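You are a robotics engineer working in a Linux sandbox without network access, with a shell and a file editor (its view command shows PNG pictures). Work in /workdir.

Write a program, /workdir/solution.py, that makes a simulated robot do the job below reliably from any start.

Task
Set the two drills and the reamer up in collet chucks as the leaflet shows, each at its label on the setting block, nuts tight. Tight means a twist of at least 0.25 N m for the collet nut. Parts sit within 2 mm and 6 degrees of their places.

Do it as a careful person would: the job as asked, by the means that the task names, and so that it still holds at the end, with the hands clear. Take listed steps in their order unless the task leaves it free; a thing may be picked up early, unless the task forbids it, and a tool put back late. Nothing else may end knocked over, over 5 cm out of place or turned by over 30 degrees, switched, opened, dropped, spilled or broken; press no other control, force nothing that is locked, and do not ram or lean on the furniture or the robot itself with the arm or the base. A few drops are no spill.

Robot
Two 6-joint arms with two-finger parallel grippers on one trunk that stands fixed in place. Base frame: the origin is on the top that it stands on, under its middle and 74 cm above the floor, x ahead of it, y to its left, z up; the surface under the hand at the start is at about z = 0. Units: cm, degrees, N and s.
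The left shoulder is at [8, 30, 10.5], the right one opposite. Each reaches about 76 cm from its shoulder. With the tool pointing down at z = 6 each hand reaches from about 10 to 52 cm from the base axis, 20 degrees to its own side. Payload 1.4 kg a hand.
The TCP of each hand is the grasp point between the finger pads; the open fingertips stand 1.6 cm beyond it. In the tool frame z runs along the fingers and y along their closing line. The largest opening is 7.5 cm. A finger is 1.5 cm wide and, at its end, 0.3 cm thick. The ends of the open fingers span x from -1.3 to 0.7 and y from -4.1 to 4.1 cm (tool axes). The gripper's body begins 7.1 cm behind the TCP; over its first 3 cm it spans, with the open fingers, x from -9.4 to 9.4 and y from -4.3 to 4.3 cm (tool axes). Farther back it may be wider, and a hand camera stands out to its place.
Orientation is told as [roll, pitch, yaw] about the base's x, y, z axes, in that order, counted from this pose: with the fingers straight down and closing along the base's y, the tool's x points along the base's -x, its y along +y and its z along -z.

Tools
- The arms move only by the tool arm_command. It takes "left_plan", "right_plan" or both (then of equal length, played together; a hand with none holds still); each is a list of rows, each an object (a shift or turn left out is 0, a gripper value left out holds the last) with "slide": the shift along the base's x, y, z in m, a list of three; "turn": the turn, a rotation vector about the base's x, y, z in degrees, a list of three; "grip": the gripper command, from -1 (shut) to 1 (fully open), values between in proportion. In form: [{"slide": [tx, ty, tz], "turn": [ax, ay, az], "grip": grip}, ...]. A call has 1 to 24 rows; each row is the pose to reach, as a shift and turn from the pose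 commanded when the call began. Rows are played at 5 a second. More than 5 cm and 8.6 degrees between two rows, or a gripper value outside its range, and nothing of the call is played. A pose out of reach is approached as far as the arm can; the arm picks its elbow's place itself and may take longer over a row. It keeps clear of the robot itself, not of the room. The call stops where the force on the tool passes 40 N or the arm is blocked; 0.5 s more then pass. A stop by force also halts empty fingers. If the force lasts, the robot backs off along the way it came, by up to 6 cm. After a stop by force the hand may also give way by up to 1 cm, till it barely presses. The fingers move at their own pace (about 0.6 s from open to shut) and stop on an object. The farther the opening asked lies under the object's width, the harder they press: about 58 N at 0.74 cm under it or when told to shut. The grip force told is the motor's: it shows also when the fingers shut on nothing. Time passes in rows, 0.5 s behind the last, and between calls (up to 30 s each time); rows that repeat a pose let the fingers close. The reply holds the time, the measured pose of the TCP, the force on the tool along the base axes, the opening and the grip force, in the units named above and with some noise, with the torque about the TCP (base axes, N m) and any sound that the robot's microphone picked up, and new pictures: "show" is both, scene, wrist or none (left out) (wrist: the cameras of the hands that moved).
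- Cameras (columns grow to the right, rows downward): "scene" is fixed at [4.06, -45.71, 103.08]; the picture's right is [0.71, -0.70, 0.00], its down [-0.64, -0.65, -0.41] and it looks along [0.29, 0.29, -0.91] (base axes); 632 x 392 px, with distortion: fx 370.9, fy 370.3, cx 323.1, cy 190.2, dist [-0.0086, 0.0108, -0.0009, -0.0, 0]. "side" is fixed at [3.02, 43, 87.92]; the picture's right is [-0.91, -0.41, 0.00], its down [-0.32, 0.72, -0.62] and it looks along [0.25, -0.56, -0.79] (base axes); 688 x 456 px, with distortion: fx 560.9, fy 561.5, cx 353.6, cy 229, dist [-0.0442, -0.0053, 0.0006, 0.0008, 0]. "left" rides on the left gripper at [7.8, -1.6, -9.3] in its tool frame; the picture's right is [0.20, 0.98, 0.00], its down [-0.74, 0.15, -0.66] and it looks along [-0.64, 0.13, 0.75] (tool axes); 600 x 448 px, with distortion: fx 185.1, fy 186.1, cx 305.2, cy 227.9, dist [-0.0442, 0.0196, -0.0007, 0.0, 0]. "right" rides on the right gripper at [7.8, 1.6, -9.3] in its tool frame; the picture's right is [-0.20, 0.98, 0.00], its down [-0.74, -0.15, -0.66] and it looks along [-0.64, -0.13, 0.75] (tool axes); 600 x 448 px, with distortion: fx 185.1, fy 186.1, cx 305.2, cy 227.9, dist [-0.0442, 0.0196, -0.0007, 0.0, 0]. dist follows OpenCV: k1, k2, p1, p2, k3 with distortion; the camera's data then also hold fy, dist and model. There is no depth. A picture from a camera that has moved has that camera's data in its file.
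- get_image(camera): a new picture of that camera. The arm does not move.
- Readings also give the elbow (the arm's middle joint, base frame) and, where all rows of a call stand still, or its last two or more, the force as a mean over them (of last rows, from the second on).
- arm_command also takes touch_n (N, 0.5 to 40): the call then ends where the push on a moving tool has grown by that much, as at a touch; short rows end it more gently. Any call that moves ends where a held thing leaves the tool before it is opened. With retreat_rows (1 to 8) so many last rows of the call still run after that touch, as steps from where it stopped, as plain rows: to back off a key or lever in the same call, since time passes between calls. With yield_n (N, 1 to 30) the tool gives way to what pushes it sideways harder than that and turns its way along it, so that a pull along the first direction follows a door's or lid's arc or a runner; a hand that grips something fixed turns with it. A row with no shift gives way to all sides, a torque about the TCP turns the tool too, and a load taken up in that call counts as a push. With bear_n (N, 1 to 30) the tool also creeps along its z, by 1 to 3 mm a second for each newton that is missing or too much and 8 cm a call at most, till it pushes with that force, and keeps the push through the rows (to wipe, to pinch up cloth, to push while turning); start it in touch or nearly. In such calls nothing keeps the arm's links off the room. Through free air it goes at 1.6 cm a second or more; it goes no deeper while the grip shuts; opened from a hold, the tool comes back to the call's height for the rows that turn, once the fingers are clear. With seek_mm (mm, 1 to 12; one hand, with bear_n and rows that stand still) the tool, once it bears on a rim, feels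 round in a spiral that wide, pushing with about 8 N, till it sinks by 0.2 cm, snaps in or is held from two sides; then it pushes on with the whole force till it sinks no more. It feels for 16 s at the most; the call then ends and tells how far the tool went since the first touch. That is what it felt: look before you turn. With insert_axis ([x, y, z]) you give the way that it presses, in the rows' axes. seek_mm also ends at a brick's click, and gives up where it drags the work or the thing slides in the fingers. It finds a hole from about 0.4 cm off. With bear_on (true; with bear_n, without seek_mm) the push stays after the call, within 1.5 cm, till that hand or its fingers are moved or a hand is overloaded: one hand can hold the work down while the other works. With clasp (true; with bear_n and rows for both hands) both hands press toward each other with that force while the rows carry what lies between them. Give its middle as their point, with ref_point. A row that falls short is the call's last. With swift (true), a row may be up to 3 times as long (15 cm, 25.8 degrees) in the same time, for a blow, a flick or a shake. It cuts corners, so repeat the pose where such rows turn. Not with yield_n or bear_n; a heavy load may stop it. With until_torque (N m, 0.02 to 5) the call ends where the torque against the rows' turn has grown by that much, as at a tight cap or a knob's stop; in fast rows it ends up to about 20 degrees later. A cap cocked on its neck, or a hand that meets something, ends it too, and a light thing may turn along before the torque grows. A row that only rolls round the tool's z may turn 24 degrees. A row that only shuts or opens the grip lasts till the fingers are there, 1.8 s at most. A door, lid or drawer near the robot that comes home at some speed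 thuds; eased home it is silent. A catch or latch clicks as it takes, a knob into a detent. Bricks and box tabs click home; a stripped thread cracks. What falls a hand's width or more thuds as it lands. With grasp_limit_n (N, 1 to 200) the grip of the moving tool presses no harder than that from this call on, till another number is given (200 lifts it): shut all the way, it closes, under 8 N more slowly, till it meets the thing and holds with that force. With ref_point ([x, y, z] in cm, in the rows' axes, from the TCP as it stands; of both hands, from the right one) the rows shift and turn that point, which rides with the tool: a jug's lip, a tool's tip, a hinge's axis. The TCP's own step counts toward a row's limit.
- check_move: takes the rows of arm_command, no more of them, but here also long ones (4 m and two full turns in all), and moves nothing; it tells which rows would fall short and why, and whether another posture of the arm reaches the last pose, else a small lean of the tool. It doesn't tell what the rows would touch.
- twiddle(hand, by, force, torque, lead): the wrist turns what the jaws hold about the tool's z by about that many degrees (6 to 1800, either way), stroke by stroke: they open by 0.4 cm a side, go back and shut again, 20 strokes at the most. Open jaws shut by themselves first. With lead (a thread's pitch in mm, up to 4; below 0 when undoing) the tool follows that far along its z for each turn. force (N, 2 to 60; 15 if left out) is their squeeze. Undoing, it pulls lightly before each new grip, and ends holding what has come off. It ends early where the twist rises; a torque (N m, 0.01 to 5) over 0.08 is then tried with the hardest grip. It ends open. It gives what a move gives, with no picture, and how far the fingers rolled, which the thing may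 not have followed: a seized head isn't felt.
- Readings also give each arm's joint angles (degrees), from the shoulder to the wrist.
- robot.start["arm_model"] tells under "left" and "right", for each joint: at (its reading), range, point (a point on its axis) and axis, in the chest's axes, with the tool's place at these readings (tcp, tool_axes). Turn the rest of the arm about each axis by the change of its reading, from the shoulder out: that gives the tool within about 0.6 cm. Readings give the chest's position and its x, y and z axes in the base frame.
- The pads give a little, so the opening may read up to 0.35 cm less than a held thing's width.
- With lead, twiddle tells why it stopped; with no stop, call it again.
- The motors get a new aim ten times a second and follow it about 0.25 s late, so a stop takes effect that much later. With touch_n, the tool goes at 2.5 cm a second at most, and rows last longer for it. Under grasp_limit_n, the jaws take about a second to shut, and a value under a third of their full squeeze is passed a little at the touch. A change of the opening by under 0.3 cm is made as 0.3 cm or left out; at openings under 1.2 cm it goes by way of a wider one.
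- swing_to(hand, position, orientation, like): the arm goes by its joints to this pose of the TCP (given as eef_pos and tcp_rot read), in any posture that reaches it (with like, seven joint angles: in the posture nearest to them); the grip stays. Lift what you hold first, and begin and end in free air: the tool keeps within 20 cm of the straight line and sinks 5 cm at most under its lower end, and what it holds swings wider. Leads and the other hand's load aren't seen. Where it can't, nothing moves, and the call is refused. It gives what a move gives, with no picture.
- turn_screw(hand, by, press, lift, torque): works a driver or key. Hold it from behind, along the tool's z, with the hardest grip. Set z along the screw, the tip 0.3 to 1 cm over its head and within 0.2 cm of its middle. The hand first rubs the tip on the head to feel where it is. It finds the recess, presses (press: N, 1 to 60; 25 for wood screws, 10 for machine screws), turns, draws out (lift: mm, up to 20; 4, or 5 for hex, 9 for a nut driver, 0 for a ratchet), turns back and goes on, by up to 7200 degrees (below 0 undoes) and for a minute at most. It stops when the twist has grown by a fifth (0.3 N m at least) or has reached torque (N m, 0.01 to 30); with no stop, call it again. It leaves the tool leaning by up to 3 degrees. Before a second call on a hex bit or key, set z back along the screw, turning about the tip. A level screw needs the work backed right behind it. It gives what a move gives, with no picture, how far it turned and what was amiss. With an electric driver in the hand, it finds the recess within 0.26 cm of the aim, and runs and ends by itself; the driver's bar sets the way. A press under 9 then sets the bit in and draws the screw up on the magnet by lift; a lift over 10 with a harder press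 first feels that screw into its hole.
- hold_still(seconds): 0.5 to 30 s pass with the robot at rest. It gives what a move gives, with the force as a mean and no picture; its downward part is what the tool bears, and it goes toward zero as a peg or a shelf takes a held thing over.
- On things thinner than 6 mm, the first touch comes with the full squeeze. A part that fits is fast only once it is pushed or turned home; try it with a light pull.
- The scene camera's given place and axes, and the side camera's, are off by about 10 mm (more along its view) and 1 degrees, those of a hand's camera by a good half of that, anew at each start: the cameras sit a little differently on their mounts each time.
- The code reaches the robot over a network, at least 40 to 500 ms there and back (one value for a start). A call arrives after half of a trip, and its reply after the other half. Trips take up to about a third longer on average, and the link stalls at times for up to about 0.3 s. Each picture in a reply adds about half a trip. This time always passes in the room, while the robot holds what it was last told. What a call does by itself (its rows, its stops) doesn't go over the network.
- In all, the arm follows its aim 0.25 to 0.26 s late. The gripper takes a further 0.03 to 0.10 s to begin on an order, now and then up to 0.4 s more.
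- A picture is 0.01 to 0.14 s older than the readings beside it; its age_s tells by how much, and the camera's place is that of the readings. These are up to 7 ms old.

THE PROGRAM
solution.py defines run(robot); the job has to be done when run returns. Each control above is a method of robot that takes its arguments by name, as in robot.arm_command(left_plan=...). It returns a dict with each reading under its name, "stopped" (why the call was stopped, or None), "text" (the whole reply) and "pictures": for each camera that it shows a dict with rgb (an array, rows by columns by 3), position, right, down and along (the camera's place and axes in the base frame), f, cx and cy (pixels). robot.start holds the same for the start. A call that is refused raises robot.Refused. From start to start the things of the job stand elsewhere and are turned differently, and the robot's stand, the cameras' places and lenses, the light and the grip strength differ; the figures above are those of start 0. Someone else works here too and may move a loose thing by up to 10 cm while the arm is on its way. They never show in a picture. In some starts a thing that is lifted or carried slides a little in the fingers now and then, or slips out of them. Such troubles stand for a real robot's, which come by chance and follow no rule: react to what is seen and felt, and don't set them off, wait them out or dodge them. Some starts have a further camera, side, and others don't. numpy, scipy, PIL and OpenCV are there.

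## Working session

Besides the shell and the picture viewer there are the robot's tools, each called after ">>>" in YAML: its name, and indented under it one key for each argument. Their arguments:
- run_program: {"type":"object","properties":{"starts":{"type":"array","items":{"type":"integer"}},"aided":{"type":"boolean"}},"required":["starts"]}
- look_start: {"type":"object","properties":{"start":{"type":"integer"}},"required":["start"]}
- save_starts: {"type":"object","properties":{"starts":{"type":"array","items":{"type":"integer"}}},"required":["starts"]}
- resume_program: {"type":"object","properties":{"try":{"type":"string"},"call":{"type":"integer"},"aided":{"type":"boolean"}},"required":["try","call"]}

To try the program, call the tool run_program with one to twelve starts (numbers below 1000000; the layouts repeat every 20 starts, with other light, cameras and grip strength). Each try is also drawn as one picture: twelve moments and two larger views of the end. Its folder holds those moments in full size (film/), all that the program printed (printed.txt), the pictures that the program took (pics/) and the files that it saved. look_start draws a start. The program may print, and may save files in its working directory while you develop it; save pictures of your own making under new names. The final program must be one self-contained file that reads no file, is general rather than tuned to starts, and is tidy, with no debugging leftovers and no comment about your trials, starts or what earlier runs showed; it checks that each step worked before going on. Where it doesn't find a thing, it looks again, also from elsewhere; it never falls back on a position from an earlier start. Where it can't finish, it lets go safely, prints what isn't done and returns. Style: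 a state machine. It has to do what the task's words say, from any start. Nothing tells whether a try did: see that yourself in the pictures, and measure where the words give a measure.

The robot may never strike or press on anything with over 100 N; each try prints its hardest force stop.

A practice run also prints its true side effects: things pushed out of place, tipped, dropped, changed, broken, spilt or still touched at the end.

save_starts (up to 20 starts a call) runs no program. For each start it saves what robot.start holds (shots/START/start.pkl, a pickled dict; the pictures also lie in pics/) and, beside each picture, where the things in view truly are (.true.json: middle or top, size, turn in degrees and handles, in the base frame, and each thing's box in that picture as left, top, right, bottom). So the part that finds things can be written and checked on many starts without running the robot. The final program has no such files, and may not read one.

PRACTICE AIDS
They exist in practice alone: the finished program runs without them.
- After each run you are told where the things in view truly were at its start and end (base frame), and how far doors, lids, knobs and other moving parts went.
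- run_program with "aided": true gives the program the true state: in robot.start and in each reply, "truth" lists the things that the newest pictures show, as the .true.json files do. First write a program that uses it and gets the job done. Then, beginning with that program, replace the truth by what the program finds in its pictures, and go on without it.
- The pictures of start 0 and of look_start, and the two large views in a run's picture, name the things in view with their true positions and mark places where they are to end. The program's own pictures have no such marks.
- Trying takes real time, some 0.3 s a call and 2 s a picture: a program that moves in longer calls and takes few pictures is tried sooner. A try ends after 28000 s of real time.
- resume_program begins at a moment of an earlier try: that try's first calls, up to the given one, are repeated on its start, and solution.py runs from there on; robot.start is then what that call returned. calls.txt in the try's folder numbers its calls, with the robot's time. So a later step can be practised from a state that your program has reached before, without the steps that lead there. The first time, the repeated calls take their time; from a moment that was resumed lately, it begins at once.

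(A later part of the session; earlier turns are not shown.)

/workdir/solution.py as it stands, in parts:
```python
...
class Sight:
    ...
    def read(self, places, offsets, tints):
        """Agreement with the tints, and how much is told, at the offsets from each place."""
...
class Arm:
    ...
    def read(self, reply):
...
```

```bash
cd /workdir && cat src/60_paths.py src/70_chart.py
```

```text
# ---------------------------------------------------------------- moving without touching

LEAFLET_MARGIN = 1.0


def facing_out(side, heading, radius, height, tilt=0.0, roll=0.0):
    """A tool pose at a bearing and distance from an arm's foot, leaning outward by so much."""
    R = about(Z, heading)
    return Pose(foot(side) + R @ vec(radius, 0, height), R @ about(Y, -tilt) @ about(Z, roll) @ DOWN)


def parking(arm):
    return facing_out(arm.side, arm.side * 70, 19, 19, 8)


def aloft(q):
    """A posture with the same swing and roll and the hand high up."""
    return vec(q[0], -25, 100, 70, 90, q[5])


def backed(tool, distance):
    return tool.shifted(-tool.axis * distance)


class Room:
    """What one arm has to keep clear of, as a cloud of points. Working alone, it has the other arm parked."""

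    def __init__(self, arm, but=(), alone=False):
        self.arm, self.load, other = arm, arm.held, arm.other
        tool, places, _ = other.linkage.solve(joints_for(other.side, parking(other)) if alone else other.linkage.q)
        things = [thing for thing in arm.cell.things if thing not in but and thing is not arm.held]
        clouds = [link_balls(tool, places), tool @ HandShape.BALLS]
        clouds += [thing.pose @ thing.shape.cloud for thing in things]
        radii = [Arm.LINK_RADIUS + 2] * 2 + [LEAFLET_MARGIN * (thing.shape is LEAFLET) for thing in things]
        self.points, self.radii = np.vstack(clouds), np.repeat(radii, [len(cloud) for cloud in clouds])
        self.tree = cKDTree(self.points)

    def hand_gap(self, tool, width):
        """Least distance from the gripper to anything; the fingertips may come closer to the bench."""
        shape = self.arm.hand.shape
        near = self.tree.query_ball_point(tool @ vec(-1, 0, -8), 17)
        gaps = shape.gaps(tool.local(self.points[near]), width) - self.radii[near]
        tips, rest = (tool.p[2] + (corners @ tool.R[2]).min() for corners in shape.extremes(width))
        return min(gaps.min(initial=5), 3 * tips, rest)

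    def load_gap(self, shape, pose):
        near = self.tree.query_ball_point(pose @ shape.centre, shape.reach + 4)
        points = pose.local(self.points[near])
        gaps = np.min([solid.distance(points) for solid in shape.solids], 0) - self.radii[near]
        return min(gaps.min(initial=5), (shape.corners @ pose.R[2]).min() + pose.p[2])

    def link_gap(self, tool, places):
        balls = link_balls(tool, places)[5:]
        distance, nearest = self.tree.query(balls)
        return min((distance - self.radii[nearest]).min(), balls[:, 2].min()) - Arm.LINK_RADIUS + 1

    def own_gaps(self, q, width):
        """How far the gripper is from its own arm's foot, and from its upper arm."""
        tool, places, _ = chain(self.arm.side, q)
        tips, rest = (tool @ corners for corners in self.arm.hand.shape.extremes(width))
        column = places[0], places[0] + 8 * Z
        return min(off_line(tips, *column) - 5.2, off_line(rest, *column) - 6.2), off_line(rest, *places[1:3]) - 3.3

    def gap(self, q, width):
        tool, places, _ = self.arm.linkage.solve(q)
        load = self.load_gap(self.load.shape, tool @ self.load.placement) if self.load else 5
        return min(self.hand_gap(tool, width), self.link_gap(tool, places), *self.own_gaps(q, width), load)

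    def sweep(self, a, b):
        """Postures from one to another, a row apart."""
        poses = [chain(self.arm.side, a + (b - a) * share)[0] for share in np.linspace(0, 1, 7)]
        gaps = np.array([p.gap(q) for p, q in zip(poses, poses[1:])]).max(0) * 6
        count = int(max(gaps[0] / 3.6, gaps[1] / 7.0, np.abs(b - a).max() / 9)) + 1
        return [a + (b - a) * (i + 1) / count for i in range(count)]

    def route(self, goal, width, growth, floor):
        """Postures that lead to a goal, with room and height that grow so fast away from both ends; or None."""
        start, rng = self.arm.linkage.q, np.random.default_rng(1)
        ends = [(chain(self.arm.side, q)[0], self.gap(q, width)) for q in (start, goal)]
        known, limit = {}, min(slack(start), 0) - 1

        def roomy(q):
            tool = chain(self.arm.side, q)[0]
            grown = [growth * max(tool.gap(end) @ vec(1, 0.15) - 3, 0) - 0.25 for end, _ in ends]
            need = min(2.2, *(gap + more for (_, gap), more in zip(ends, grown)))
            height = min(floor, *(end.p[2] + 2 * more for (end, _), more in zip(ends, grown)))
            return slack(q) > limit and tool.p[2] >= height and self.gap(q, width) >= need

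        def free(a, b):
            key = (*a, *b)
            if key not in known:
                rows = np.array([a, *self.sweep(a, b)])
                known[key] = all(map(roomy, rows[1:])) and all(map(roomy, (rows[1:] + rows[:-1]) / 2))
            return known[key]

        def raised(q):
            tool = chain(self.arm.side, q)[0]
            swung = [np.clip(q + vec(0, -lift, 0, 0, 0, 0), JOINT_MIN + 3, None) for lift in (7, 15, 28)]
            drawn = [joints_for(self.arm.side, tool.shifted(way * 4)) for way in (Z, -tool.axis)]
            return [q, *swung, *(each for each in drawn if slack(each) > 0), aloft(q)]

        ways = [[start, a, b, goal] for a in raised(start) for b in raised(goal)]
        ways.sort(key=lambda way: sum(norm((a - b) * (1, 1.5, 1, 0.5, 0.4, 0.3)) for a, b in zip(way, way[1:])))
        for _ in range(60):
            a, b = (raised(q)[rng.integers(4)] + rng.normal(0, 1, 6) * (10, 8, 10, 10, 15, 25) for q in (start, goal))
            ways.append([start, a, aloft(a), aloft(b), b, goal])
        for way in ways:
            legs = [(a, b) for a, b in zip(way, way[1:]) if np.abs(a - b).max() > 1e-6]
            if all(slack(q) > limit for q in way) and all(free(a, b) for a, b in legs):
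                return [q for a, b in legs for q in self.sweep(a, b)] or [goal]
        return None


def travel(arm, goal, opening=None, **options):
    """Take the hand through free air to a pose."""
    q = arm.linkage.joints_for(goal)
    demands = ((0.2, 0), (0.05, 0)) if arm.held else ((0.2, 13.5), (0.2, 0), (0.05, 0))
    routes = (Room(arm).route(q, max(arm.width, opening or 0), *demand) for demand in demands if slack(q) > -1)
    rows = next(filter(None, routes), None)
    if rows is None:
        raise Setback(f'no free way for the {arm.name} arm')
    before = [arm.linkage.q, *rows][-2]
    reply = arm.play([*rows[:-1], before + (q - before) * 0.7, q, q], opening, **options)
    if reply['stopped'] or arm.pose.gap(goal)[0] > 3:
        raise Setback(f'the {arm.name} arm was held up on its way')


def retreat(arm, way, least, most, **options):
    """Move the hand straight, as far as the arm can: by the least distance, and on until it has room."""
    room, goal = Room(arm, alone=True), arm.pose

    def gap(tool):
        return room.load_gap(arm.held.shape, tool @ arm.held.placement) if arm.held else room.hand_gap(tool, 7.5)

    for distance in np.arange(0.5, most + 0.1, 0.5):
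        further = arm.pose.shifted(way * distance)
        if slack(arm.linkage.joints_for(further)) < 1 or distance > least and gap(goal) > 1.2:
            break
        goal = further
    arm.glide(goal, 1.5, **options)


def withdraw(arm, least, **options):
    retreat(arm, -arm.pose.axis, least, 8, **options)


def park(arm):
    if arm.pose.gap(parking(arm))[0] > 3:
        travel(arm, parking(arm), 7.5)


# ---------------------------------------------------------------- keeping track of things

class Part(Thing):
    """A chuck, collet, tool or nut."""

    def __init__(self, kalman, kind):
        super().__init__(kalman, kind.name, kind.shape, Pose(), np.zeros(6))
        self.kind = kind
        self.hold = None       # how the fingers have it
        self.station = None    # the label at which it has been set in
        self.turned = 0.0      # how far a nut has been screwed on
        self.tight = False
        self.right_way = 0.0   # the evidence that it is believed the right way round

    @property
    def spins(self):
        """The turns about its axis that a picture from afar does not tell apart."""
        return [Pose(R=about(Z, spin)) for spin in ((0, 26, -26, 52, -52, 78, -78) if self.shape is CHUCK else (0,))]


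@dataclass
class Seat:
    """Where a part is to be set down: in the block, in a chuck, or for a while on the bench."""
    placement: Pose
    entry: float = 0.5
    spins: tuple = tuple(range(0, 360, 15))
    carrier: Thing = None
    station: int = None
    settled: Pose = None    # on the bench: how the part ends when it is let go

    def pose(self, spin=0, lift=0.0):
        pose = self.carrier.pose @ self.placement if self.carrier else self.placement
        return Pose(pose.p + Z * lift, pose.R @ about(Z, spin))

    @property
    def place(self):
        return self.pose().p

    def misfit(self, part):
        """How far a part is beside the seat, how far above it, and how much it leans."""
        seat, pose = self.pose(), part.pose
        return apart(pose.p, seat.p), (pose.p - seat.p)[2], angle(pose.axis, seat.axis)

    def holds(self, part):
        aside, above, lean = self.misfit(part)
        return aside < 0.7 and abs(above) < (1.2 if part.shape in TOOLS else 0.4) and lean < 7


class Chart:
    """The block, the stands and the parts, as far as they have been found."""

    def __init__(self, cell):
        self.cell = cell
        self.fixed, self.overviews = {}, []
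        self.parts = [Part(cell.kalman, kind) for step in STEPS for kind in step]

    @property
    def block(self):
        return self.fixed.get(BLOCK)

    @property
    def stands(self):
        return [self.fixed[shape] for shape in (TOOL_STAND, CHUCK_STAND) if shape in self.fixed]

    @property
    def loose(self):
        return [part for part in self.parts if part.station is None and part in self.cell.things]

    @property
    def missing(self):
        return [part for part in self.parts if part not in self.cell.things]

    @property
    def slack_nuts(self):
        return [part for part in self.parts if part.kind is NUT_KIND and part.station is not None and not part.tight]

    def stack(self, station):
        """The parts set in at a label, from the chuck upward."""
        return [part for part in self.parts if part.station == station and station is not None]

    def seats(self, kind):
        """The empty seats that are ready for a part of this kind."""
        seats = []
        for station in range(3):
            stack = self.stack(station)
            if self.block and len(stack) < len(STEPS) and STEPS[len(stack)][station] is kind:
                socket = Pose(((station - 1) * SOCKET_PITCH, 0, BLOCK_TOP - SHANK))
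                seats.append(Seat(Pose(Z * kind.seat), kind.entry, carrier=stack[0], station=station) if stack else
                             Seat(socket, kind.entry, (0, 180), self.block, station))
        return sorted(seats, key=lambda seat: seat.place[1])

    def perches(self, kind):
        """Where a chuck can wait in an empty socket, turned so that its flange rests on the rails."""
        rise, spins = BLOCK.RAIL_TOP - BLOCK_TOP, tuple(spin for spin in Seat.spins if spin % 180)
        return [Seat(seat.placement.shifted(Z * rise), seat.entry - rise, spins, self.block)
                for seat in self.seats(kind) if kind is CHUCK_KIND]

    def berths(self, kind):
        """Every place where a part of this kind may stand in something."""
        return self.holes(kind.shape) + self.seats(kind) + self.perches(kind)

    def vacant(self, seats, but=None):
        return [seat for seat in seats
                if all(apart(part.pose.p, seat.place) > 2 for part in self.loose if part is not but)]

    def holes(self, shape):
        """Where a part of this shape may stand in a stand."""
        stand = self.fixed.get(CHUCK_STAND if shape is CHUCK else TOOL_STAND)
        holes = CHUCK_HOLES if shape is CHUCK else TOOL_HOLES if shape in TOOLS else COLLET_HOLES
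        return [Seat(Pose(hole), carrier=stand) for hole in holes] if stand and shape is not NUT else []

    def ground(self, points):
        """The height of whatever stands on the bench at these points."""
        heights = np.zeros(len(points))
        for thing in self.cell.things:
            for solid in thing.shape.solids if thing.shape not in (LEAFLET, WALL) else ():
                heights = np.maximum(heights, Solid(thing.pose @ solid.corners).tops(points * (1, 1, 0)))
        return heights

    def at_rest(self, shape, pose):
        """Whether a shape lies or stands level, on the bench or on something flat."""
        lowest, ground = (pose @ shape.corners)[:, 2].min(), self.ground((pose @ shape.centre)[None])[0]
        level = abs(pose.axis[2] - nearest_rest(shape, pose.R).pose.axis[2]) < 0.03
        return level and min(lowest, abs(lowest - ground)) < 0.3

    def handy(self, places, radius):
        """Which places lie within a radius of the block and on this side of the wall."""
        walls = [thing.pose.local(places)[..., 1] < -1 for thing in self.cell.things if thing.shape is WALL]
        return np.all([apart(places, self.block.centre) < radius, *walls], 0)

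    def admit(self, part, pose):
        """Enter a part at a found pose; an upright one stands in a hole or on the bench."""
        shape, upright = part.shape, pose.axis[2] > 0.99
        self.cell.things = [thing for thing in self.cell.things if thing is not part]
        lean = vec(1, 1, 0) * (2 if shape is CHUCK or shape in TOOLS else 0.2)
        berth = min((berth for berth in self.berths(part.kind) if apart(berth.place, pose.p) < 1.6),
                    key=lambda berth: norm(berth.place - pose.p), default=None)
        if upright and berth:
            R = berth.carrier.pose.R.T @ pose.R
            part.put(Pose(berth.placement.p, R), doubt(shape, R, (0.12, 0.12, 0.03), lean, 12, Z), berth.carrier)
        elif upright and pose.p[2] < 0.5:
            part.put(Pose(pose.p * (1, 1, 0), pose.R), doubt(shape, pose.R, (0.5, 0.5, 0.03), lean, 12))
        else:
            rise, tilt = (0.15 if shape is CHUCK else 0.06, 2) if self.at_rest(shape, pose) else (0.4, 8)
            part.put(pose, doubt(shape, pose.R, (0.5, 0.5, rise), (tilt, tilt, 8), 12))
        self.cell.things.append(part)

    def settle(self, part, seat):
        """Enter a part as standing in a seat; a perched chuck keeps its spin."""
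        placement = seat.placement
        if seat.station is None:
            R = seat.carrier.pose.R.T @ part.pose.R
            placement = Pose(placement.p, turning(R[:, 2], Z) @ R)
        part.put(placement, doubt(part.shape, placement.R, (0.08, 0.08, 0.03), 0.5, 2), seat.carrier)
        part.station = seat.station

    def seated(self, part):
        """Whether a part is found standing in one of its seats, as which it is then entered."""
        for seat in self.seats(part.kind) + self.perches(part.kind):
            if seat.holds(part):
                self.settle(part, seat)
                return True
        return False

    def forget(self, thing):
        if thing in self.cell.things:
            self.cell.things.remove(thing)
        if thing in self.parts:
            thing.put(thing.pose, np.zeros(6))
            thing.station, thing.turned, thing.tight, thing.right_way = None, 0.0, False, 0.0
        else:
            del self.fixed[thing.shape]

    def bearings(self, view):
        """Correct the camera's place by the fingers and by the large things in its picture."""
        for arm in self.cell.arms:
            if view.camera is arm.camera:
                self.cell.measure(view, arm.hand, 0.55)
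        if self.block:
            slant = angle(view.eye - self.block.centre, Z)
            self.cell.measure(view, self.block, np.interp(slant, (58, 66), (0.55, 0.44)))
        for stand in sorted(self.stands, key=lambda stand: norm(stand.centre - view.eye)):
            self.cell.measure(view, stand, 0.55)
        view.posture = self.cell.posture
        return view

    def look(self, arm):
        return self.bearings(self.cell.picture(arm.name))

    def resemblance(self, view, part):
        """How well the colours in a picture agree with a part's believed place; a tool may mirror any colour."""
        score = likeness([Sight(self.cell, view, [part])], part.shape, part.pose.R, part.pose.p[None])[0]
        return max(score, 0) if part.shape in TOOLS else score

    def read_ends(self, view, part):
        """Turn the belief about a nut or a lying tool round if the pictures so far show it the other way."""
        if part.shape is NUT or part.shape in TOOLS and part.pose.axis[2] < 0.95:
            part.right_way += (knurling if part.shape is NUT else fluting)(self.cell, view, part)
            if part.right_way < -0.2:
                self.admit(part, part.pose @ Pose(2 * part.shape.centre, about(X, 180)))
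                part.right_way *= -1

    def recognise(self, view, part, lenience):
        """Whether a close picture shows a loose part at about its place, which it then corrects."""
        play = 0.2 if part.carrier and part.shape in TOOLS else 0.8
        leeway = doubt(part.shape, part.pose.R, (play, play, 0.05), (2, 2, 6), 8)
        fit = self.cell.track(view, part, leeway, 0.3 - lenience / 3, part.spins)
        if not fit or fit.support + self.resemblance(view, part) < part.kind.least + 0.1 - lenience:
            return False
        self.read_ends(view, part)
        return True
```

```bash
cd /workdir && cat dev/build.sh && dev/build.sh final && cp solution.py dev/solution_034.txt && rm -rf /tmp/src_034 && cp -r src /tmp/src_034 && wc solution.py && head -40 solution.py && grep -nE "open\(|pickle|truth|np\.load|imread|imwrite|DROP|TODO" solution.py; python3 -c "import ast;ast.parse(open('solution.py').read())"; python3 -m pyflakes solution.py 2>&1 | head
```

```text
#!/bin/bash
# build.sh job.py ['python line' ...] -> solution.py with recorder ; build.sh final -> clean
cd /workdir
if [ "$1" = final ]; then cat src/*.py > solution.py; else cat src/*.py dev/rec.py dev/$1 > solution.py; shift; for l in "$@"; do echo "$l" >> solution.py; done; fi
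python3 -m py_compile solution.py
  2896  16872 140210 solution.py
"""Sets two drills and a reamer up in collet chucks, each at its label on the setting block.

The order is the leaflet's: chucks, collets, tools, nuts. Models of the things are laid over the
pictures, and one Kalman filter keeps their poses together with the errors of the arms and cameras.
The state machine that does the job is the class Job, at the end of the file.
"""
import itertools
from contextlib import contextmanager, suppress
from dataclasses import dataclass, replace
from enum import Enum, auto
from functools import cache, partial

import cv2
import numpy as np
from scipy.optimize import linear_sum_assignment
from scipy.spatial import ConvexHull, cKDTree

# ---------------------------------------------------------------- geometry (cm)

X, Y, Z = np.eye(3)
DEG = np.pi / 180
DOWN = np.diag([-1.0, 1.0, -1.0])


def vec(*values):
    return np.array(values, float)


def norm(v):
    return float(np.linalg.norm(v))


def unit(v):
    return v / max(norm(v), 1e-12)


def cross(a, b):
    return vec(a[1] * b[2] - a[2] * b[1], a[2] * b[0] - a[0] * b[2], a[0] * b[1] - a[1] * b[0])


191:UPPER_ARM, FOREARM, WRIST_DROP, WRIST_MOTOR = 26.4, vec(24.5, 0, 6.0), 7.4, 7.5
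211:    wrist, lean = knuckle - R[:, 2] * WRIST_DROP, side * R[:, 0]
225:    out = np.hypot(wrist[0], wrist[1]) - 2 + WRIST_DROP * np.sin(pitch)
226:    up = wrist[2] - 10.5 + WRIST_DROP * np.cos(pitch)
python3.13: No module named pyflakes
```

>>> run_program:
  starts: [2010,2011,2012,2013,2014,2015,2016,2017,2018,2019]
  aided: false

```text
start 2010: the program ran to its end; ended at 877 s after 303 calls; force stops 0; side effects: none; picture: runs/034_start2010/film.png
truly, at the start (base frame, cm): collet chuck middle [47.8, 14.6, 4.5], turned -59.0 degrees; large collet middle [30.9, -43.8, 1.8], turned 23.0 degrees; spot drill middle [38.6, -52.4, 5.7], turned -104.0 degrees; collet chuck middle [39.0, 12.0, 5.1], turned -90.0 degrees; small collet middle [25.6, -47.6, 1.8], turned 14.0 degrees; twist drill middle [41.8, -40.4, 5.7], turned -104.0 degrees; collet chuck middle [41.2, -5.6, 4.5], turned 50.0 degrees; medium collet middle [23.3, -40.3, 1.8], turned 94.0 degrees; reamer middle [40.2, -46.4, 5.7], turned -104.0 degrees; collet nut middle [14.7, 23.7, 1.3], turned 142.0 degrees; collet nut middle [23.6, 3.6, 1.3], turned 82.0 degrees; collet nut middle [21.2, -3.9, 1.3], turned 50.0 degrees; drill stand middle [37.3, -45.6, 1.7], turned -104.0 degrees; chuck stand middle [39.0, 12.0, 2.3], turned -90.0 degrees; safety goggles middle [64.0, 35.0, 3.7], turned -70.0 degrees; leaflet middle [61.8, -20.0, 13.3], turned -94.0 degrees
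truly, at the end (base frame, cm): collet chuck middle [31.0, -18.0, 5.3], turned -92.0 degrees; large collet middle [31.0, -9.5, 9.2], turned 79.0 degrees; spot drill middle [31.0, -9.5, 11.7], turned -38.0 degrees; collet chuck middle [31.0, -9.5, 5.3], turned -92.0 degrees; small collet middle [31.0, -18.0, 9.2], turned 84.0 degrees; twist drill middle [31.0, -18.0, 11.7], turned -63.0 degrees; collet chuck middle [31.0, -26.5, 5.3], turned 88.0 degrees; medium collet middle [31.0, -26.5, 9.2], turned 133.0 degrees; reamer middle [31.0, -26.5, 11.7], turned -64.0 degrees; collet nut middle [31.0, -9.5, 10.0], turned 5.0 degrees; collet nut middle [31.0, -26.5, 10.0], turned 7.0 degrees; collet nut middle [31.0, -18.0, 10.0], turned 38.0 degrees; drill stand middle [37.3, -45.6, 1.7], turned -104.0 degrees
lift: the chuck has slipped out of the fingers

start 2011: the program ran to its end; ended at 865 s after 298 calls; force stops 0; side effects: none; picture: runs/034_start2011/film.png
truly, at the start (base frame, cm): collet chuck middle [42.5, 20.5, 5.1], turned -86.0 degrees; large collet middle [20.2, -52.2, 1.8], turned -2.0 degrees; spot drill middle [42.2, -47.9, 5.7], turned -75.0 degrees; collet chuck middle [26.0, 5.5, 4.5], turned 25.0 degrees; small collet middle [21.3, -56.6, 1.8], turned -89.0 degrees; twist drill middle [38.9, -36.0, 5.7], turned -75.0 degrees; collet chuck middle [41.8, -11.4, 4.5], turned 145.0 degrees; medium collet middle [18.0, -41.4, 1.8], turned 116.0 degrees; reamer middle [40.5, -41.9, 5.7], turned -75.0 degrees; collet nut middle [29.9, 14.4, 1.3], turned 66.0 degrees; collet nut middle [12.6, 2.1, 1.3], turned 8.0 degrees; collet nut middle [21.3, -12.0, 1.3], turned 91.0 degrees; drill stand middle [37.7, -42.7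, 1.7], turned -75.0 degrees; chuck stand middle [43.1, 12.8, 2.3], turned -86.0 degrees; safety goggles middle [64.0, 35.0, 3.7], turned -70.0 degrees; leaflet middle [63.2, -17.5, 13.3], turned -84.0 degrees
truly, at the end (base frame, cm): collet chuck middle [31.0, -9.5, 5.3], turned -92.0 degrees; large collet middle [31.0, -9.5, 9.2], turned 103.0 degrees; spot drill middle [31.0, -9.4, 11.7], turned -10.0 degrees; collet chuck middle [31.0, -18.0, 5.3], turned -92.0 degrees; small collet middle [31.0, -18.0, 9.2], turned -5.0 degrees; twist drill middle [31.0, -18.0, 11.7], turned -33.0 degrees; collet chuck middle [31.0, -26.5, 5.3], turned 88.0 degrees; medium collet middle [31.0, -26.5, 9.2], turned 152.0 degrees; reamer middle [31.0, -26.5, 11.7], turned -62.0 degrees; collet nut middle [31.0, -18.0, 10.0], turned 7.0 degrees; collet nut middle [31.0, -26.5, 10.0], turned -93.0 degrees; collet nut middle [31.0, -9.5, 10.0], turned 105.0 degrees; drill stand middle [37.7, -42.7, 1.7], turned -75.0 degrees
approach: the medium collet is not where it was

start 2012: the program ran to its end; ended at 1051 s after 366 calls; force stops 0; side effects: none; picture: runs/034_start2012/film.png
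truly, at the start (base frame, cm): collet chuck middle [44.0, 26.5, 4.5], turned -89.0 degrees; large collet middle [25.1, -51.2, 1.8], turned 70.0 degrees; spot drill middle [45.0, -44.2, 5.7], turned -52.0 degrees; collet chuck middle [54.5, 12.0, 4.5], turned 126.0 degrees; small collet middle [30.5, -58.5, 1.8], turned -47.0 degrees; twist drill middle [37.4, -34.4, 5.7], turned -52.0 degrees; collet chuck middle [44.2, -11.0, 4.5], turned -173.0 degrees; medium collet middle [19.3, -42.2, 1.8], turned -51.0 degrees; reamer middle [41.2, -39.3, 5.7], turned -52.0 degrees; collet nut middle [23.2, 24.0, 1.3], turned 21.0 degrees; collet nut middle [18.8, 12.6, 1.3], turned -149.0 degrees; collet nut middle [20.7, -3.7, 1.3], turned 114.0 degrees; drill stand middle [38.8, -41.1, 1.7], turned -52.0 degrees; chuck stand middle [39.0, 12.0, 2.3], turned -90.0 degrees; leaflet middle [62.3, -25.7, 13.3], turned -95.0 degrees; safety goggles middle [64.0, 35.0, 3.7], turned -70.0 degrees
truly, at the end (base frame, cm): collet chuck middle [31.0, -18.0, 5.3], turned -92.0 degrees; large collet middle [31.0, -9.5, 9.2], turned 155.0 degrees; spot drill middle [31.0, -9.5, 11.7], turned 6.0 degrees; collet chuck middle [31.0, -9.5, 5.3], turned 88.0 degrees; small collet middle [31.0, -18.0, 9.2], turned 22.0 degrees; twist drill middle [31.0, -18.0, 11.7], turned -50.0 degrees; collet chuck middle [31.0, -26.5, 5.3], turned 88.0 degrees; medium collet middle [31.0, -26.5, 9.2], turned 35.0 degrees; reamer middle [31.0, -26.5, 11.7], turned -8.0 degrees; collet nut middle [31.0, -9.5, 10.0], turned -57.0 degrees; collet nut middle [31.0, -26.5, 10.0], turned 124.0 degrees; collet nut middle [31.0, -18.0, 10.0], turned 57.0 degrees; drill stand middle [38.6, -41.3, 1.7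], turned -51.0 degrees
carry: the chuck has slipped out of the fingers
grasp: the twist drill is not between the fingers
carry: the nut has slipped out of the fingers

start 2013: the program ran to its end; ended at 1019 s after 355 calls; force stops 0; side effects: none; picture: runs/034_start2013/film.png
truly, at the start (base frame, cm): collet chuck middle [53.8, 11.2, 2.1], turned 90.0 degrees; large collet middle [35.7, -44.9, 2.2], turned -112.0 degrees; spot drill middle [38.9, -53.0, 5.7], turned -112.0 degrees; collet chuck middle [35.6, 5.6, 5.0], turned -96.0 degrees; small collet middle [24.6, -50.4, 1.8], turned 42.0 degrees; twist drill middle [43.6, -41.5, 5.7], turned -112.0 degrees; collet chuck middle [39.5, -3.7, 5.1], turned -96.0 degrees; medium collet middle [19.4, -47.4, 1.8], turned -124.0 degrees; reamer middle [41.2, -47.2, 5.7], turned -112.0 degrees; collet nut middle [20.2, 24.1, 1.3], turned -101.0 degrees; collet nut middle [27.0, 22.1, 1.3], turned 32.0 degrees; collet nut middle [21.9, 10.4, 1.3], turned -166.0 degrees; drill stand middle [38.4, -46.1, 1.7], turned -112.0 degrees; safety goggles middle [64.0, 35.0, 3.7], turned -70.0 degrees; chuck stand middle [40.3, 4.0, 2.3], turned -96.0 degrees; notebook middle [61.0, -68.0, 0.7], turned -102.0 degrees
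truly, at the end (base frame, cm): collet chuck middle [31.0, -9.5, 5.3], turned 88.0 degrees; large collet middle [31.0, -9.5, 9.2], turned -50.0 degrees; spot drill middle [31.0, -9.5, 11.7], turned -43.0 degrees; collet chuck middle [31.0, -26.5, 5.3], turned -92.0 degrees; small collet middle [31.0, -18.0, 9.2], turned 110.0 degrees; twist drill middle [31.0, -18.0, 11.7], turned -72.0 degrees; collet chuck middle [31.0, -18.0, 5.3], turned -92.0 degrees; medium collet middle [31.0, -26.5, 9.2], turned -15.0 degrees; reamer middle [31.0, -26.5, 11.7], turned 166.0 degrees; collet nut middle [31.0, -18.0, 10.0], turned -179.0 degrees; collet nut middle [31.0, -9.5, 10.0], turned -25.0 degrees; collet nut middle [31.0, -26.5, 10.0], turned 123.0 degrees; drill stand middle [38.4, -46.1, 1.7], turned -112.0 degrees
approach: the medium collet is not where it was
insert: the reamer cannot be made out between the fingers
release: the reamer is not where it was

start 2014: the program ran to its end; ended at 984 s after 327 calls; force stops 0; side effects: none; picture: runs/034_start2014/film.png
truly, at the start (base frame, cm): collet chuck middle [27.9, 42.4, 4.5], turned -114.0 degrees; large collet middle [31.0, -36.8, 1.8], turned -175.0 degrees; spot drill middle [41.8, -38.8, 5.7], turned -72.0 degrees; collet chuck middle [40.5, 24.8, 5.1], turned -113.0 degrees; small collet middle [24.3, -37.7, 1.8], turned 79.0 degrees; twist drill middle [37.9, -27.0, 5.7], turned -72.0 degrees; collet chuck middle [40.4, 7.8, 5.1], turned -106.0 degrees; medium collet middle [22.9, -26.7, 1.8], turned 23.0 degrees; reamer middle [39.9, -32.9, 5.7], turned -72.0 degrees; collet nut middle [22.4, 33.7, 1.3], turned -160.0 degrees; collet nut middle [26.2, 20.9, 1.3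], turned 155.0 degrees; collet nut middle [7.3, 7.9, 1.3], turned -157.0 degrees; drill stand middle [37.0, -33.8, 1.7], turned -72.0 degrees; chuck stand middle [42.5, 15.3, 2.3], turned -106.0 degrees; safety goggles middle [64.0, 45.0, 3.7], turned -70.0 degrees; leaflet middle [64.7, -16.5, 13.3], turned -88.0 degrees
truly, at the end (base frame, cm): collet chuck middle [31.0, -8.0, 5.3], turned 88.0 degrees; large collet middle [31.0, 0.5, 9.2], turned -142.0 degrees; spot drill middle [31.0, 0.5, 11.7], turned -8.0 degrees; collet chuck middle [31.0, 0.5, 5.3], turned -92.0 degrees; small collet middle [31.0, -7.9, 9.2], turned 147.0 degrees; twist drill middle [31.0, -7.9, 11.7], turned -34.0 degrees; collet chuck middle [31.0, -16.5, 5.3], turned -92.0 degrees; medium collet middle [31.0, -16.5, 9.2], turned 60.0 degrees; reamer middle [31.0, -16.5, 11.7], turned -44.0 degrees; collet nut middle [31.0, -8.0, 10.0], turned 80.0 degrees; collet nut middle [31.0, -16.5, 10.0], turned 100.0 degrees; collet nut middle [31.0, 0.5, 10.0], turned -151.0 degrees; drill stand middle [37.0, -33.8, 1.7], turned -72.0 degrees
approach: the nut is not where it was

start 2015: the program ran to its end; ended at 917 s after 324 calls; force stops 0; side effects: none; picture: runs/034_start2015/film.png
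truly, at the start (base frame, cm): collet chuck middle [26.6, 30.9, 4.5], turned 26.0 degrees; large collet middle [19.9, -43.9, 1.8], turned -131.0 degrees; spot drill middle [44.9, -50.7, 5.7], turned -81.0 degrees; collet chuck middle [52.2, 9.1, 2.4], turned 76.0 degrees; small collet middle [26.8, -53.7, 1.8], turned 107.0 degrees; twist drill middle [43.0, -38.4, 5.7], turned -81.0 degrees; collet chuck middle [37.8, -1.0, 5.0], turned 22.0 degrees; medium collet middle [20.2, -34.5, 1.8], turned 126.0 degrees; reamer middle [43.9, -44.5, 5.7], turned -81.0 degrees; collet nut middle [19.0, 24.0, 1.3], turned 10.0 degrees; collet nut middle [15.9, 4.4, 1.3], turned -139.0 degrees; collet nut middle [19.4, -5.7, 1.3], turned -90.0 degrees; drill stand middle [41.0, -45.0, 1.7], turned -81.0 degrees; chuck stand middle [42.3, 10.6, 2.3], turned -102.0 degrees; safety goggles middle [64.0, 35.0, 3.7], turned -70.0 degrees; leaflet middle [65.7, -11.1, 13.3], turned -93.0 degrees
truly, at the end (base frame, cm): collet chuck middle [31.0, -18.0, 5.3], turned -92.0 degrees; large collet middle [31.0, -9.5, 9.2], turned -22.0 degrees; spot drill middle [31.0, -9.5, 11.7], turned -15.0 degrees; collet chuck middle [31.0, -9.5, 5.3], turned 88.0 degrees; small collet middle [31.0, -18.0, 9.2], turned -174.0 degrees; twist drill middle [31.0, -18.0, 11.7], turned -42.0 degrees; collet chuck middle [31.0, -26.5, 5.3], turned -92.0 degrees; medium collet middle [31.0, -26.5, 9.2], turned -166.0 degrees; reamer middle [31.0, -26.6, 11.7], turned -60.0 degrees; collet nut middle [31.0, -9.5, 10.0], turned -39.0 degrees; collet nut middle [31.0, -26.5, 10.0], turned 135.0 degrees; drill stand middle [41.0, -45.0, 1.7], turned -81.0 degrees

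start 2016: the program ran to its end; ended at 877 s after 297 calls; force stops 0; side effects: none; picture: runs/034_start2016/film.png
truly, at the start (base frame, cm): collet chuck middle [36.7, 40.2, 4.5], turned 177.0 degrees; large collet middle [23.3, -35.3, 1.8], turned -62.0 degrees; spot drill middle [46.4, -39.9, 5.7], turned -79.0 degrees; collet chuck middle [49.5, 20.6, 4.5], turned -163.0 degrees; small collet middle [23.4, -44.0, 1.8], turned -139.0 degrees; twist drill middle [44.1, -27.7, 5.7], turned -79.0 degrees; collet chuck middle [44.9, 8.5, 4.5], turned -180.0 degrees; medium collet middle [21.1, -24.6, 1.8], turned 116.0 degrees; reamer middle [45.2, -33.8, 5.7], turned -79.0 degrees; collet nut middle [29.3, 29.9, 1.3], turned -89.0 degrees; collet nut middle [18.1, 15.3, 1.3], turned -144.0 degrees; collet nut middle [15.8, 6.0, 1.3], turned -117.0 degrees; chuck stand middle [39.0, 22.0, 2.3], turned -90.0 degrees; drill stand middle [42.3, -34.4, 1.7], turned -79.0 degrees; leaflet middle [62.6, -16.7, 13.3], turned -94.0 degrees; safety goggles middle [64.0, 45.0, 3.7], turned -70.0 degrees
truly, at the end (base frame, cm): collet chuck middle [31.0, -8.0, 5.3], turned 88.0 degrees; large collet middle [31.0, 0.5, 9.2], turned 37.0 degrees; spot drill middle [31.0, 0.5, 11.7], turned -31.0 degrees; collet chuck middle [31.0, 0.5, 5.3], turned 88.0 degrees; small collet middle [31.0, -8.0, 9.2], turned -52.0 degrees; twist drill middle [31.0, -8.0, 11.7], turned -42.0 degrees; collet chuck middle [31.0, -16.5, 5.3], turned 88.0 degrees; medium collet middle [31.0, -16.5, 9.2], turned 159.0 degrees; reamer middle [31.0, -16.5, 11.7], turned -49.0 degrees; collet nut middle [31.0, 0.5, 10.0], turned -154.0 degrees; collet nut middle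 [31.0, -8.0, 10.0], turned -173.0 degrees; collet nut middle [31.0, -16.5, 10.0], turned 176.0 degrees; drill stand middle [42.3, -34.4, 1.7], turned -79.0 degrees; chuck stand middle [39.0, 22.0, 2.3], turned -90.0 degrees

start 2017: the program ran to its end; ended at 928 s after 308 calls; force stops 0; side effects: none; picture: runs/034_start2017/film.png
truly, at the start (base frame, cm): collet chuck middle [46.4, 17.8, 4.5], turned 122.0 degrees; large collet middle [25.4, -48.0, 1.1], turned -138.0 degrees; spot drill middle [35.0, -56.8, 5.7], turned -101.0 degrees; collet chuck middle [46.8, 9.3, 4.5], turned -90.0 degrees; small collet middle [16.0, -62.0, 1.8], turned -72.0 degrees; twist drill middle [37.5, -44.6, 5.7], turned -101.0 degrees; collet chuck middle [41.1, -4.9, 4.5], turned 176.0 degrees; medium collet middle [22.0, -37.7, 1.8], turned 63.0 degrees; reamer middle [36.2, -50.7, 5.7], turned -101.0 degrees; collet nut middle [22.9, 23.4, 1.3], turned -62.0 degrees; collet nut middle [13.9, 3.8, 1.3], turned 63.0 degrees; collet nut middle [9.5, -6.5, 1.3], turned -79.0 degrees; drill stand middle [33.3, -50.1, 1.7], turned -101.0 degrees; safety goggles middle [59.0, 35.0, 3.7], turned -70.0 degrees; chuck stand middle [34.0, 12.0, 2.3], turned -90.0 degrees; leaflet middle [56.1, -19.0, 13.3], turned -87.0 degrees
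truly, at the end (base frame, cm): collet chuck middle [26.0, -18.0, 5.3], turned 88.0 degrees; large collet middle [26.0, -9.4, 9.2], turned -10.0 degrees; spot drill middle [26.0, -9.5, 11.7], turned -16.0 degrees; collet chuck middle [26.0, -9.5, 5.3], turned -92.0 degrees; small collet middle [26.0, -18.0, 9.2], turned 42.0 degrees; twist drill middle [26.0, -18.0, 11.7], turned -34.0 degrees; collet chuck middle [26.0, -26.5, 5.3], turned 88.0 degrees; medium collet middle [26.0, -26.5, 9.2], turned 128.0 degrees; reamer middle [26.0, -26.5, 11.7], turned -65.0 degrees; collet nut middle [26.0, -9.5, 10.0], turned -160.0 degrees; collet nut middle [26.0, -26.5, 10.0], turned -23.0 degrees; collet nut middle [26.0, -18.0, 10.0], turned -151.0 degrees; drill stand middle [33.3, -50.1, 1.7], turned -101.0 degrees

start 2018: the program ran to its end; ended at 956 s after 333 calls; force stops 0; side effects: none; picture: runs/034_start2018/film.png
truly, at the start (base frame, cm): collet chuck middle [52.4, 17.4, 4.5], turned -114.0 degrees; large collet middle [11.8, -50.3, 1.8], turned -144.0 degrees; spot drill middle [46.6, -47.7, 5.7], turned -62.0 degrees; collet chuck middle [38.1, 14.9, 5.1], turned -92.0 degrees; small collet middle [28.6, -57.5, 1.8], turned 14.0 degrees; twist drill middle [40.8, -36.7, 5.7], turned -62.0 degrees; collet chuck middle [42.5, 4.2, 5.0], turned -126.0 degrees; medium collet middle [16.2, -27.0, 1.8], turned -14.0 degrees; reamer middle [43.7, -42.2, 5.7], turned -62.0 degrees; collet nut middle [28.5, 24.1, 1.3], turned 18.0 degrees; collet nut middle [18.0, 11.2, 1.3], turned 106.0 degrees; collet nut middle [18.4, -11.9, 1.3], turned -28.0 degrees; drill stand middle [41.1, -43.6, 1.7], turned -62.0 degrees; chuck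 stand middle [38.1, 14.9, 2.3], turned -92.0 degrees; safety goggles middle [64.0, 35.0, 3.7], turned -70.0 degrees; leaflet middle [64.3, -18.9, 13.3], turned -84.0 degrees
truly, at the end (base frame, cm): collet chuck middle [31.0, -9.5, 5.3], turned -92.0 degrees; large collet middle [31.0, -9.4, 9.2], turned -32.0 degrees; spot drill middle [31.0, -9.5, 11.7], turned -8.0 degrees; collet chuck middle [31.0, -18.0, 5.3], turned -92.0 degrees; small collet middle [31.0, -18.0, 9.2], turned 85.0 degrees; twist drill middle [31.0, -18.0, 11.7], turned -25.0 degrees; collet chuck middle [31.0, -26.5, 5.3], turned -92.0 degrees; medium collet middle [31.0, -26.5, 9.2], turned 28.0 degrees; reamer middle [31.0, -26.5, 11.7], turned -22.0 degrees; collet nut middle [31.0, -9.5, 10.0], turned -42.0 degrees; collet nut middle [31.0, -26.5, 10.0], turned 19.0 degrees; collet nut middle [31.0, -18.0, 10.0], turned -55.0 degrees; drill stand middle [41.0, -43.7, 1.7], turned -63.0 degrees; chuck stand middle [38.1, 14.9, 2.3], turned -92.0 degrees

start 2019: the program ran to its end; ended at 921 s after 323 calls; force stops 0; side effects: none; picture: runs/034_start2019/film.png
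truly, at the start (base frame, cm): collet chuck middle [39.2, 22.0, 4.5], turned 21.0 degrees; large collet middle [40.5, -46.1, 2.2], turned -82.0 degrees; spot drill middle [47.3, -51.5, 5.7], turned -82.0 degrees; collet chuck middle [39.6, 1.0, 5.1], turned -67.0 degrees; small collet middle [16.4, -46.2, 1.8], turned 14.0 degrees; twist drill middle [45.6, -39.2, 5.7], turned -82.0 degrees; collet chuck middle [42.7, -6.2, 5.1], turned -67.0 degrees; medium collet middle [19.2, -29.5, 1.8], turned -157.0 degrees; reamer middle [46.5, -45.3, 5.7], turned -82.0 degrees; collet nut middle [17.1, 24.7, 1.3], turned -53.0 degrees; collet nut middle [26.5, 15.2, 1.3], turned 106.0 degrees; collet nut middle [16.6, -8.1, 1.3], turned -111.0 degrees; drill stand middle [43.5, -45.7, 1.7], turned -82.0 degrees; safety goggles middle [64.0, 35.0, 3.7], turned -70.0 degrees; chuck stand middle [39.6, 1.0, 2.3], turned -67.0 degrees; leaflet middle [64.8, -26.3, 13.3], turned -95.0 degrees
truly, at the end (base frame, cm): collet chuck middle [31.0, -9.5, 5.3], turned -92.0 degrees; large collet middle [31.0, -9.5, 9.2], turned -42.0 degrees; spot drill middle [31.0, -9.5, 11.7], turned -15.0 degrees; collet chuck middle [31.0, -26.5, 5.3], turned -92.0 degrees; small collet middle [31.0, -18.0, 9.2], turned 118.0 degrees; twist drill middle [31.0, -18.0, 11.7], turned -42.0 degrees; collet chuck middle [31.0, -18.0, 5.3], turned -92.0 degrees; medium collet middle [31.0, -26.5, 9.2], turned -103.0 degrees; reamer middle [31.0, -26.5, 11.7], turned -58.0 degrees; collet nut middle [31.0, -9.5, 10.0], turned -97.0 degrees; collet nut middle [31.0, -18.0, 10.0], turned 55.0 degrees; collet nut middle [31.0, -26.5, 10.0], turned 176.0 degrees; drill stand middle [43.5, -45.7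, 1.7], turned -82.0 degrees
lift: the chuck has slipped out of the fingers
approach: the nut is not where it was
```

```bash
cd /workdir && cat dev/fin.py; cat runs/034_start2015/printed.txt; tail -5 runs/034_start2015/calls.txt | cut -c1-200; python3 dev/fin.py 034_start2015:31,-18
```

```text
# fin.py RUN... : for each run a row of close-ups of the setting block from the last hand pictures that show it well
import sys,glob,json,os,numpy as np
from PIL import Image,ImageDraw
rows=[]
for run in sys.argv[1:]:
    run,xy=run.split(':'); c=np.array([*map(float,xy.split(',')),9.0])
    picks=[]
    for f in sorted(glob.glob('/workdir/runs/%s/pics/*.json'%run)):
        if 'true' in f: continue
        d=json.load(open(f)); p=np.array(d['position']); v=c-p
        z=v@d['along']
        if z<4 or np.linalg.norm(v)>32: continue
        u=d['cx']+d['f']*(v@d['right'])/z if 'f' in d else d['cx']+d['fx']*(v@d['right'])/z
        w=d['cy']+d.get('f',d.get('fx'))*(v@d['down'])/z
        if 60<u<540 and 60<w<400: picks.append((f,u,w,z))
    picks=[picks[i] for i in np.linspace(len(picks)*0.45,len(picks)-1,6).astype(int)]
    row=Image.new('RGB',(6*260,260))
    for i,(f,u,w,z) in enumerate(picks):
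        h=185*9/z; im=Image.open(f[:-5]+'.png').crop((u-h,w-h,u+h,w+h)).resize((260,260),Image.LANCZOS)
        ImageDraw.Draw(im).text((2,2),run[4:]+' '+os.path.basename(f)[:-5],fill='yellow'); row.paste(im,(i*260,0))
    rows.append(row)
o=Image.new('RGB',(6*260,260*len(rows)))
for i,r in enumerate(rows): o.paste(r,(0,260*i))
o.save('/workdir/v/o.png')
320 908.2 s arm_command
321 909.5 s arm_command
322 910.9 s arm_command
323 912.5 s arm_command
324 917.4 s arm_command
```

View /workdir/runs/034_start2015/film.png

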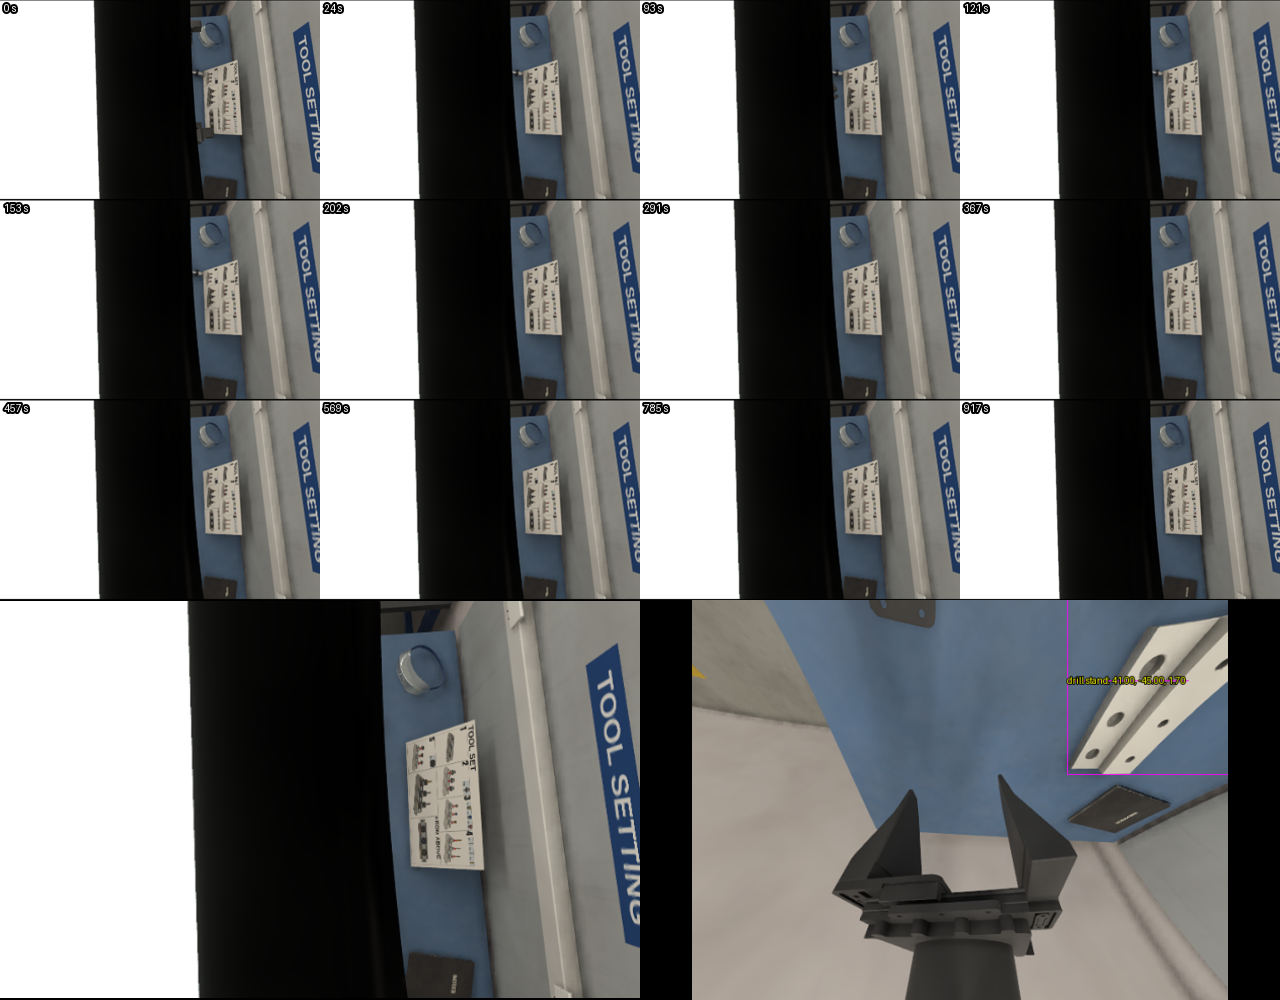

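View /workdir/v/o.png

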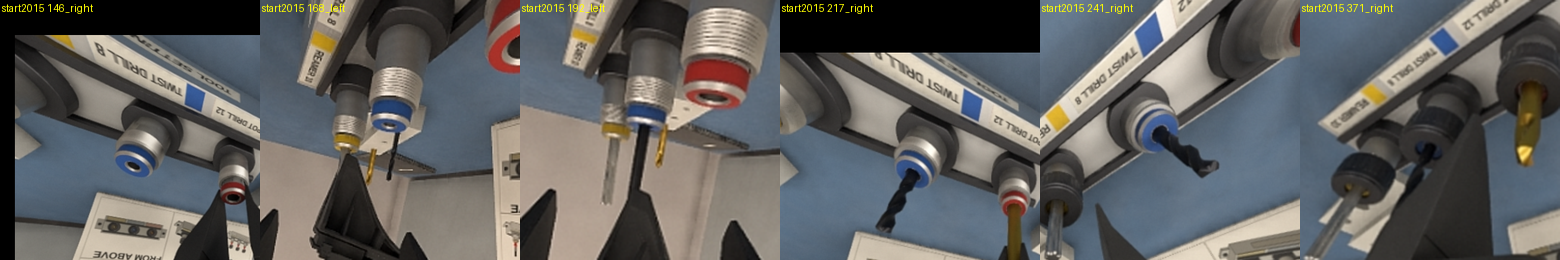

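```bash
cd /workdir && ls runs/034_start2015/pics/*.png | tail -22 | xargs -n1 basename | tr '\n' ' '; python3 - <<'E'
import glob,json,numpy as np,cv2
fs=[f for f in sorted(glob.glob('/workdir/runs/034_start2015/pics/*.png'))]
ims=[]
for f in fs[-9:]:
    im=cv2.imread(f); im=cv2.resize(im,(600,448)); cv2.putText(im,f.split('/')[-1],(3,18),0,0.6,(0,255,255),2); ims.append(im)
cv2.imwrite('/workdir/v/o.png',np.vstack([np.hstack(ims[i:i+3]) for i in range(0,9,3)]))
E
```

```text
241_right.png 277_right.png 278_right.png 279_right.png 282_right.png 283_right.png 284_right.png 285_right.png 287_right.png 289_right.png 290_right.png 328_right.png 329_right.png 330_right.png 333_right.png 334_right.png 336_right.png 337_right.png 338_right.png 340_right.png 341_right.png 371_right.png 
```

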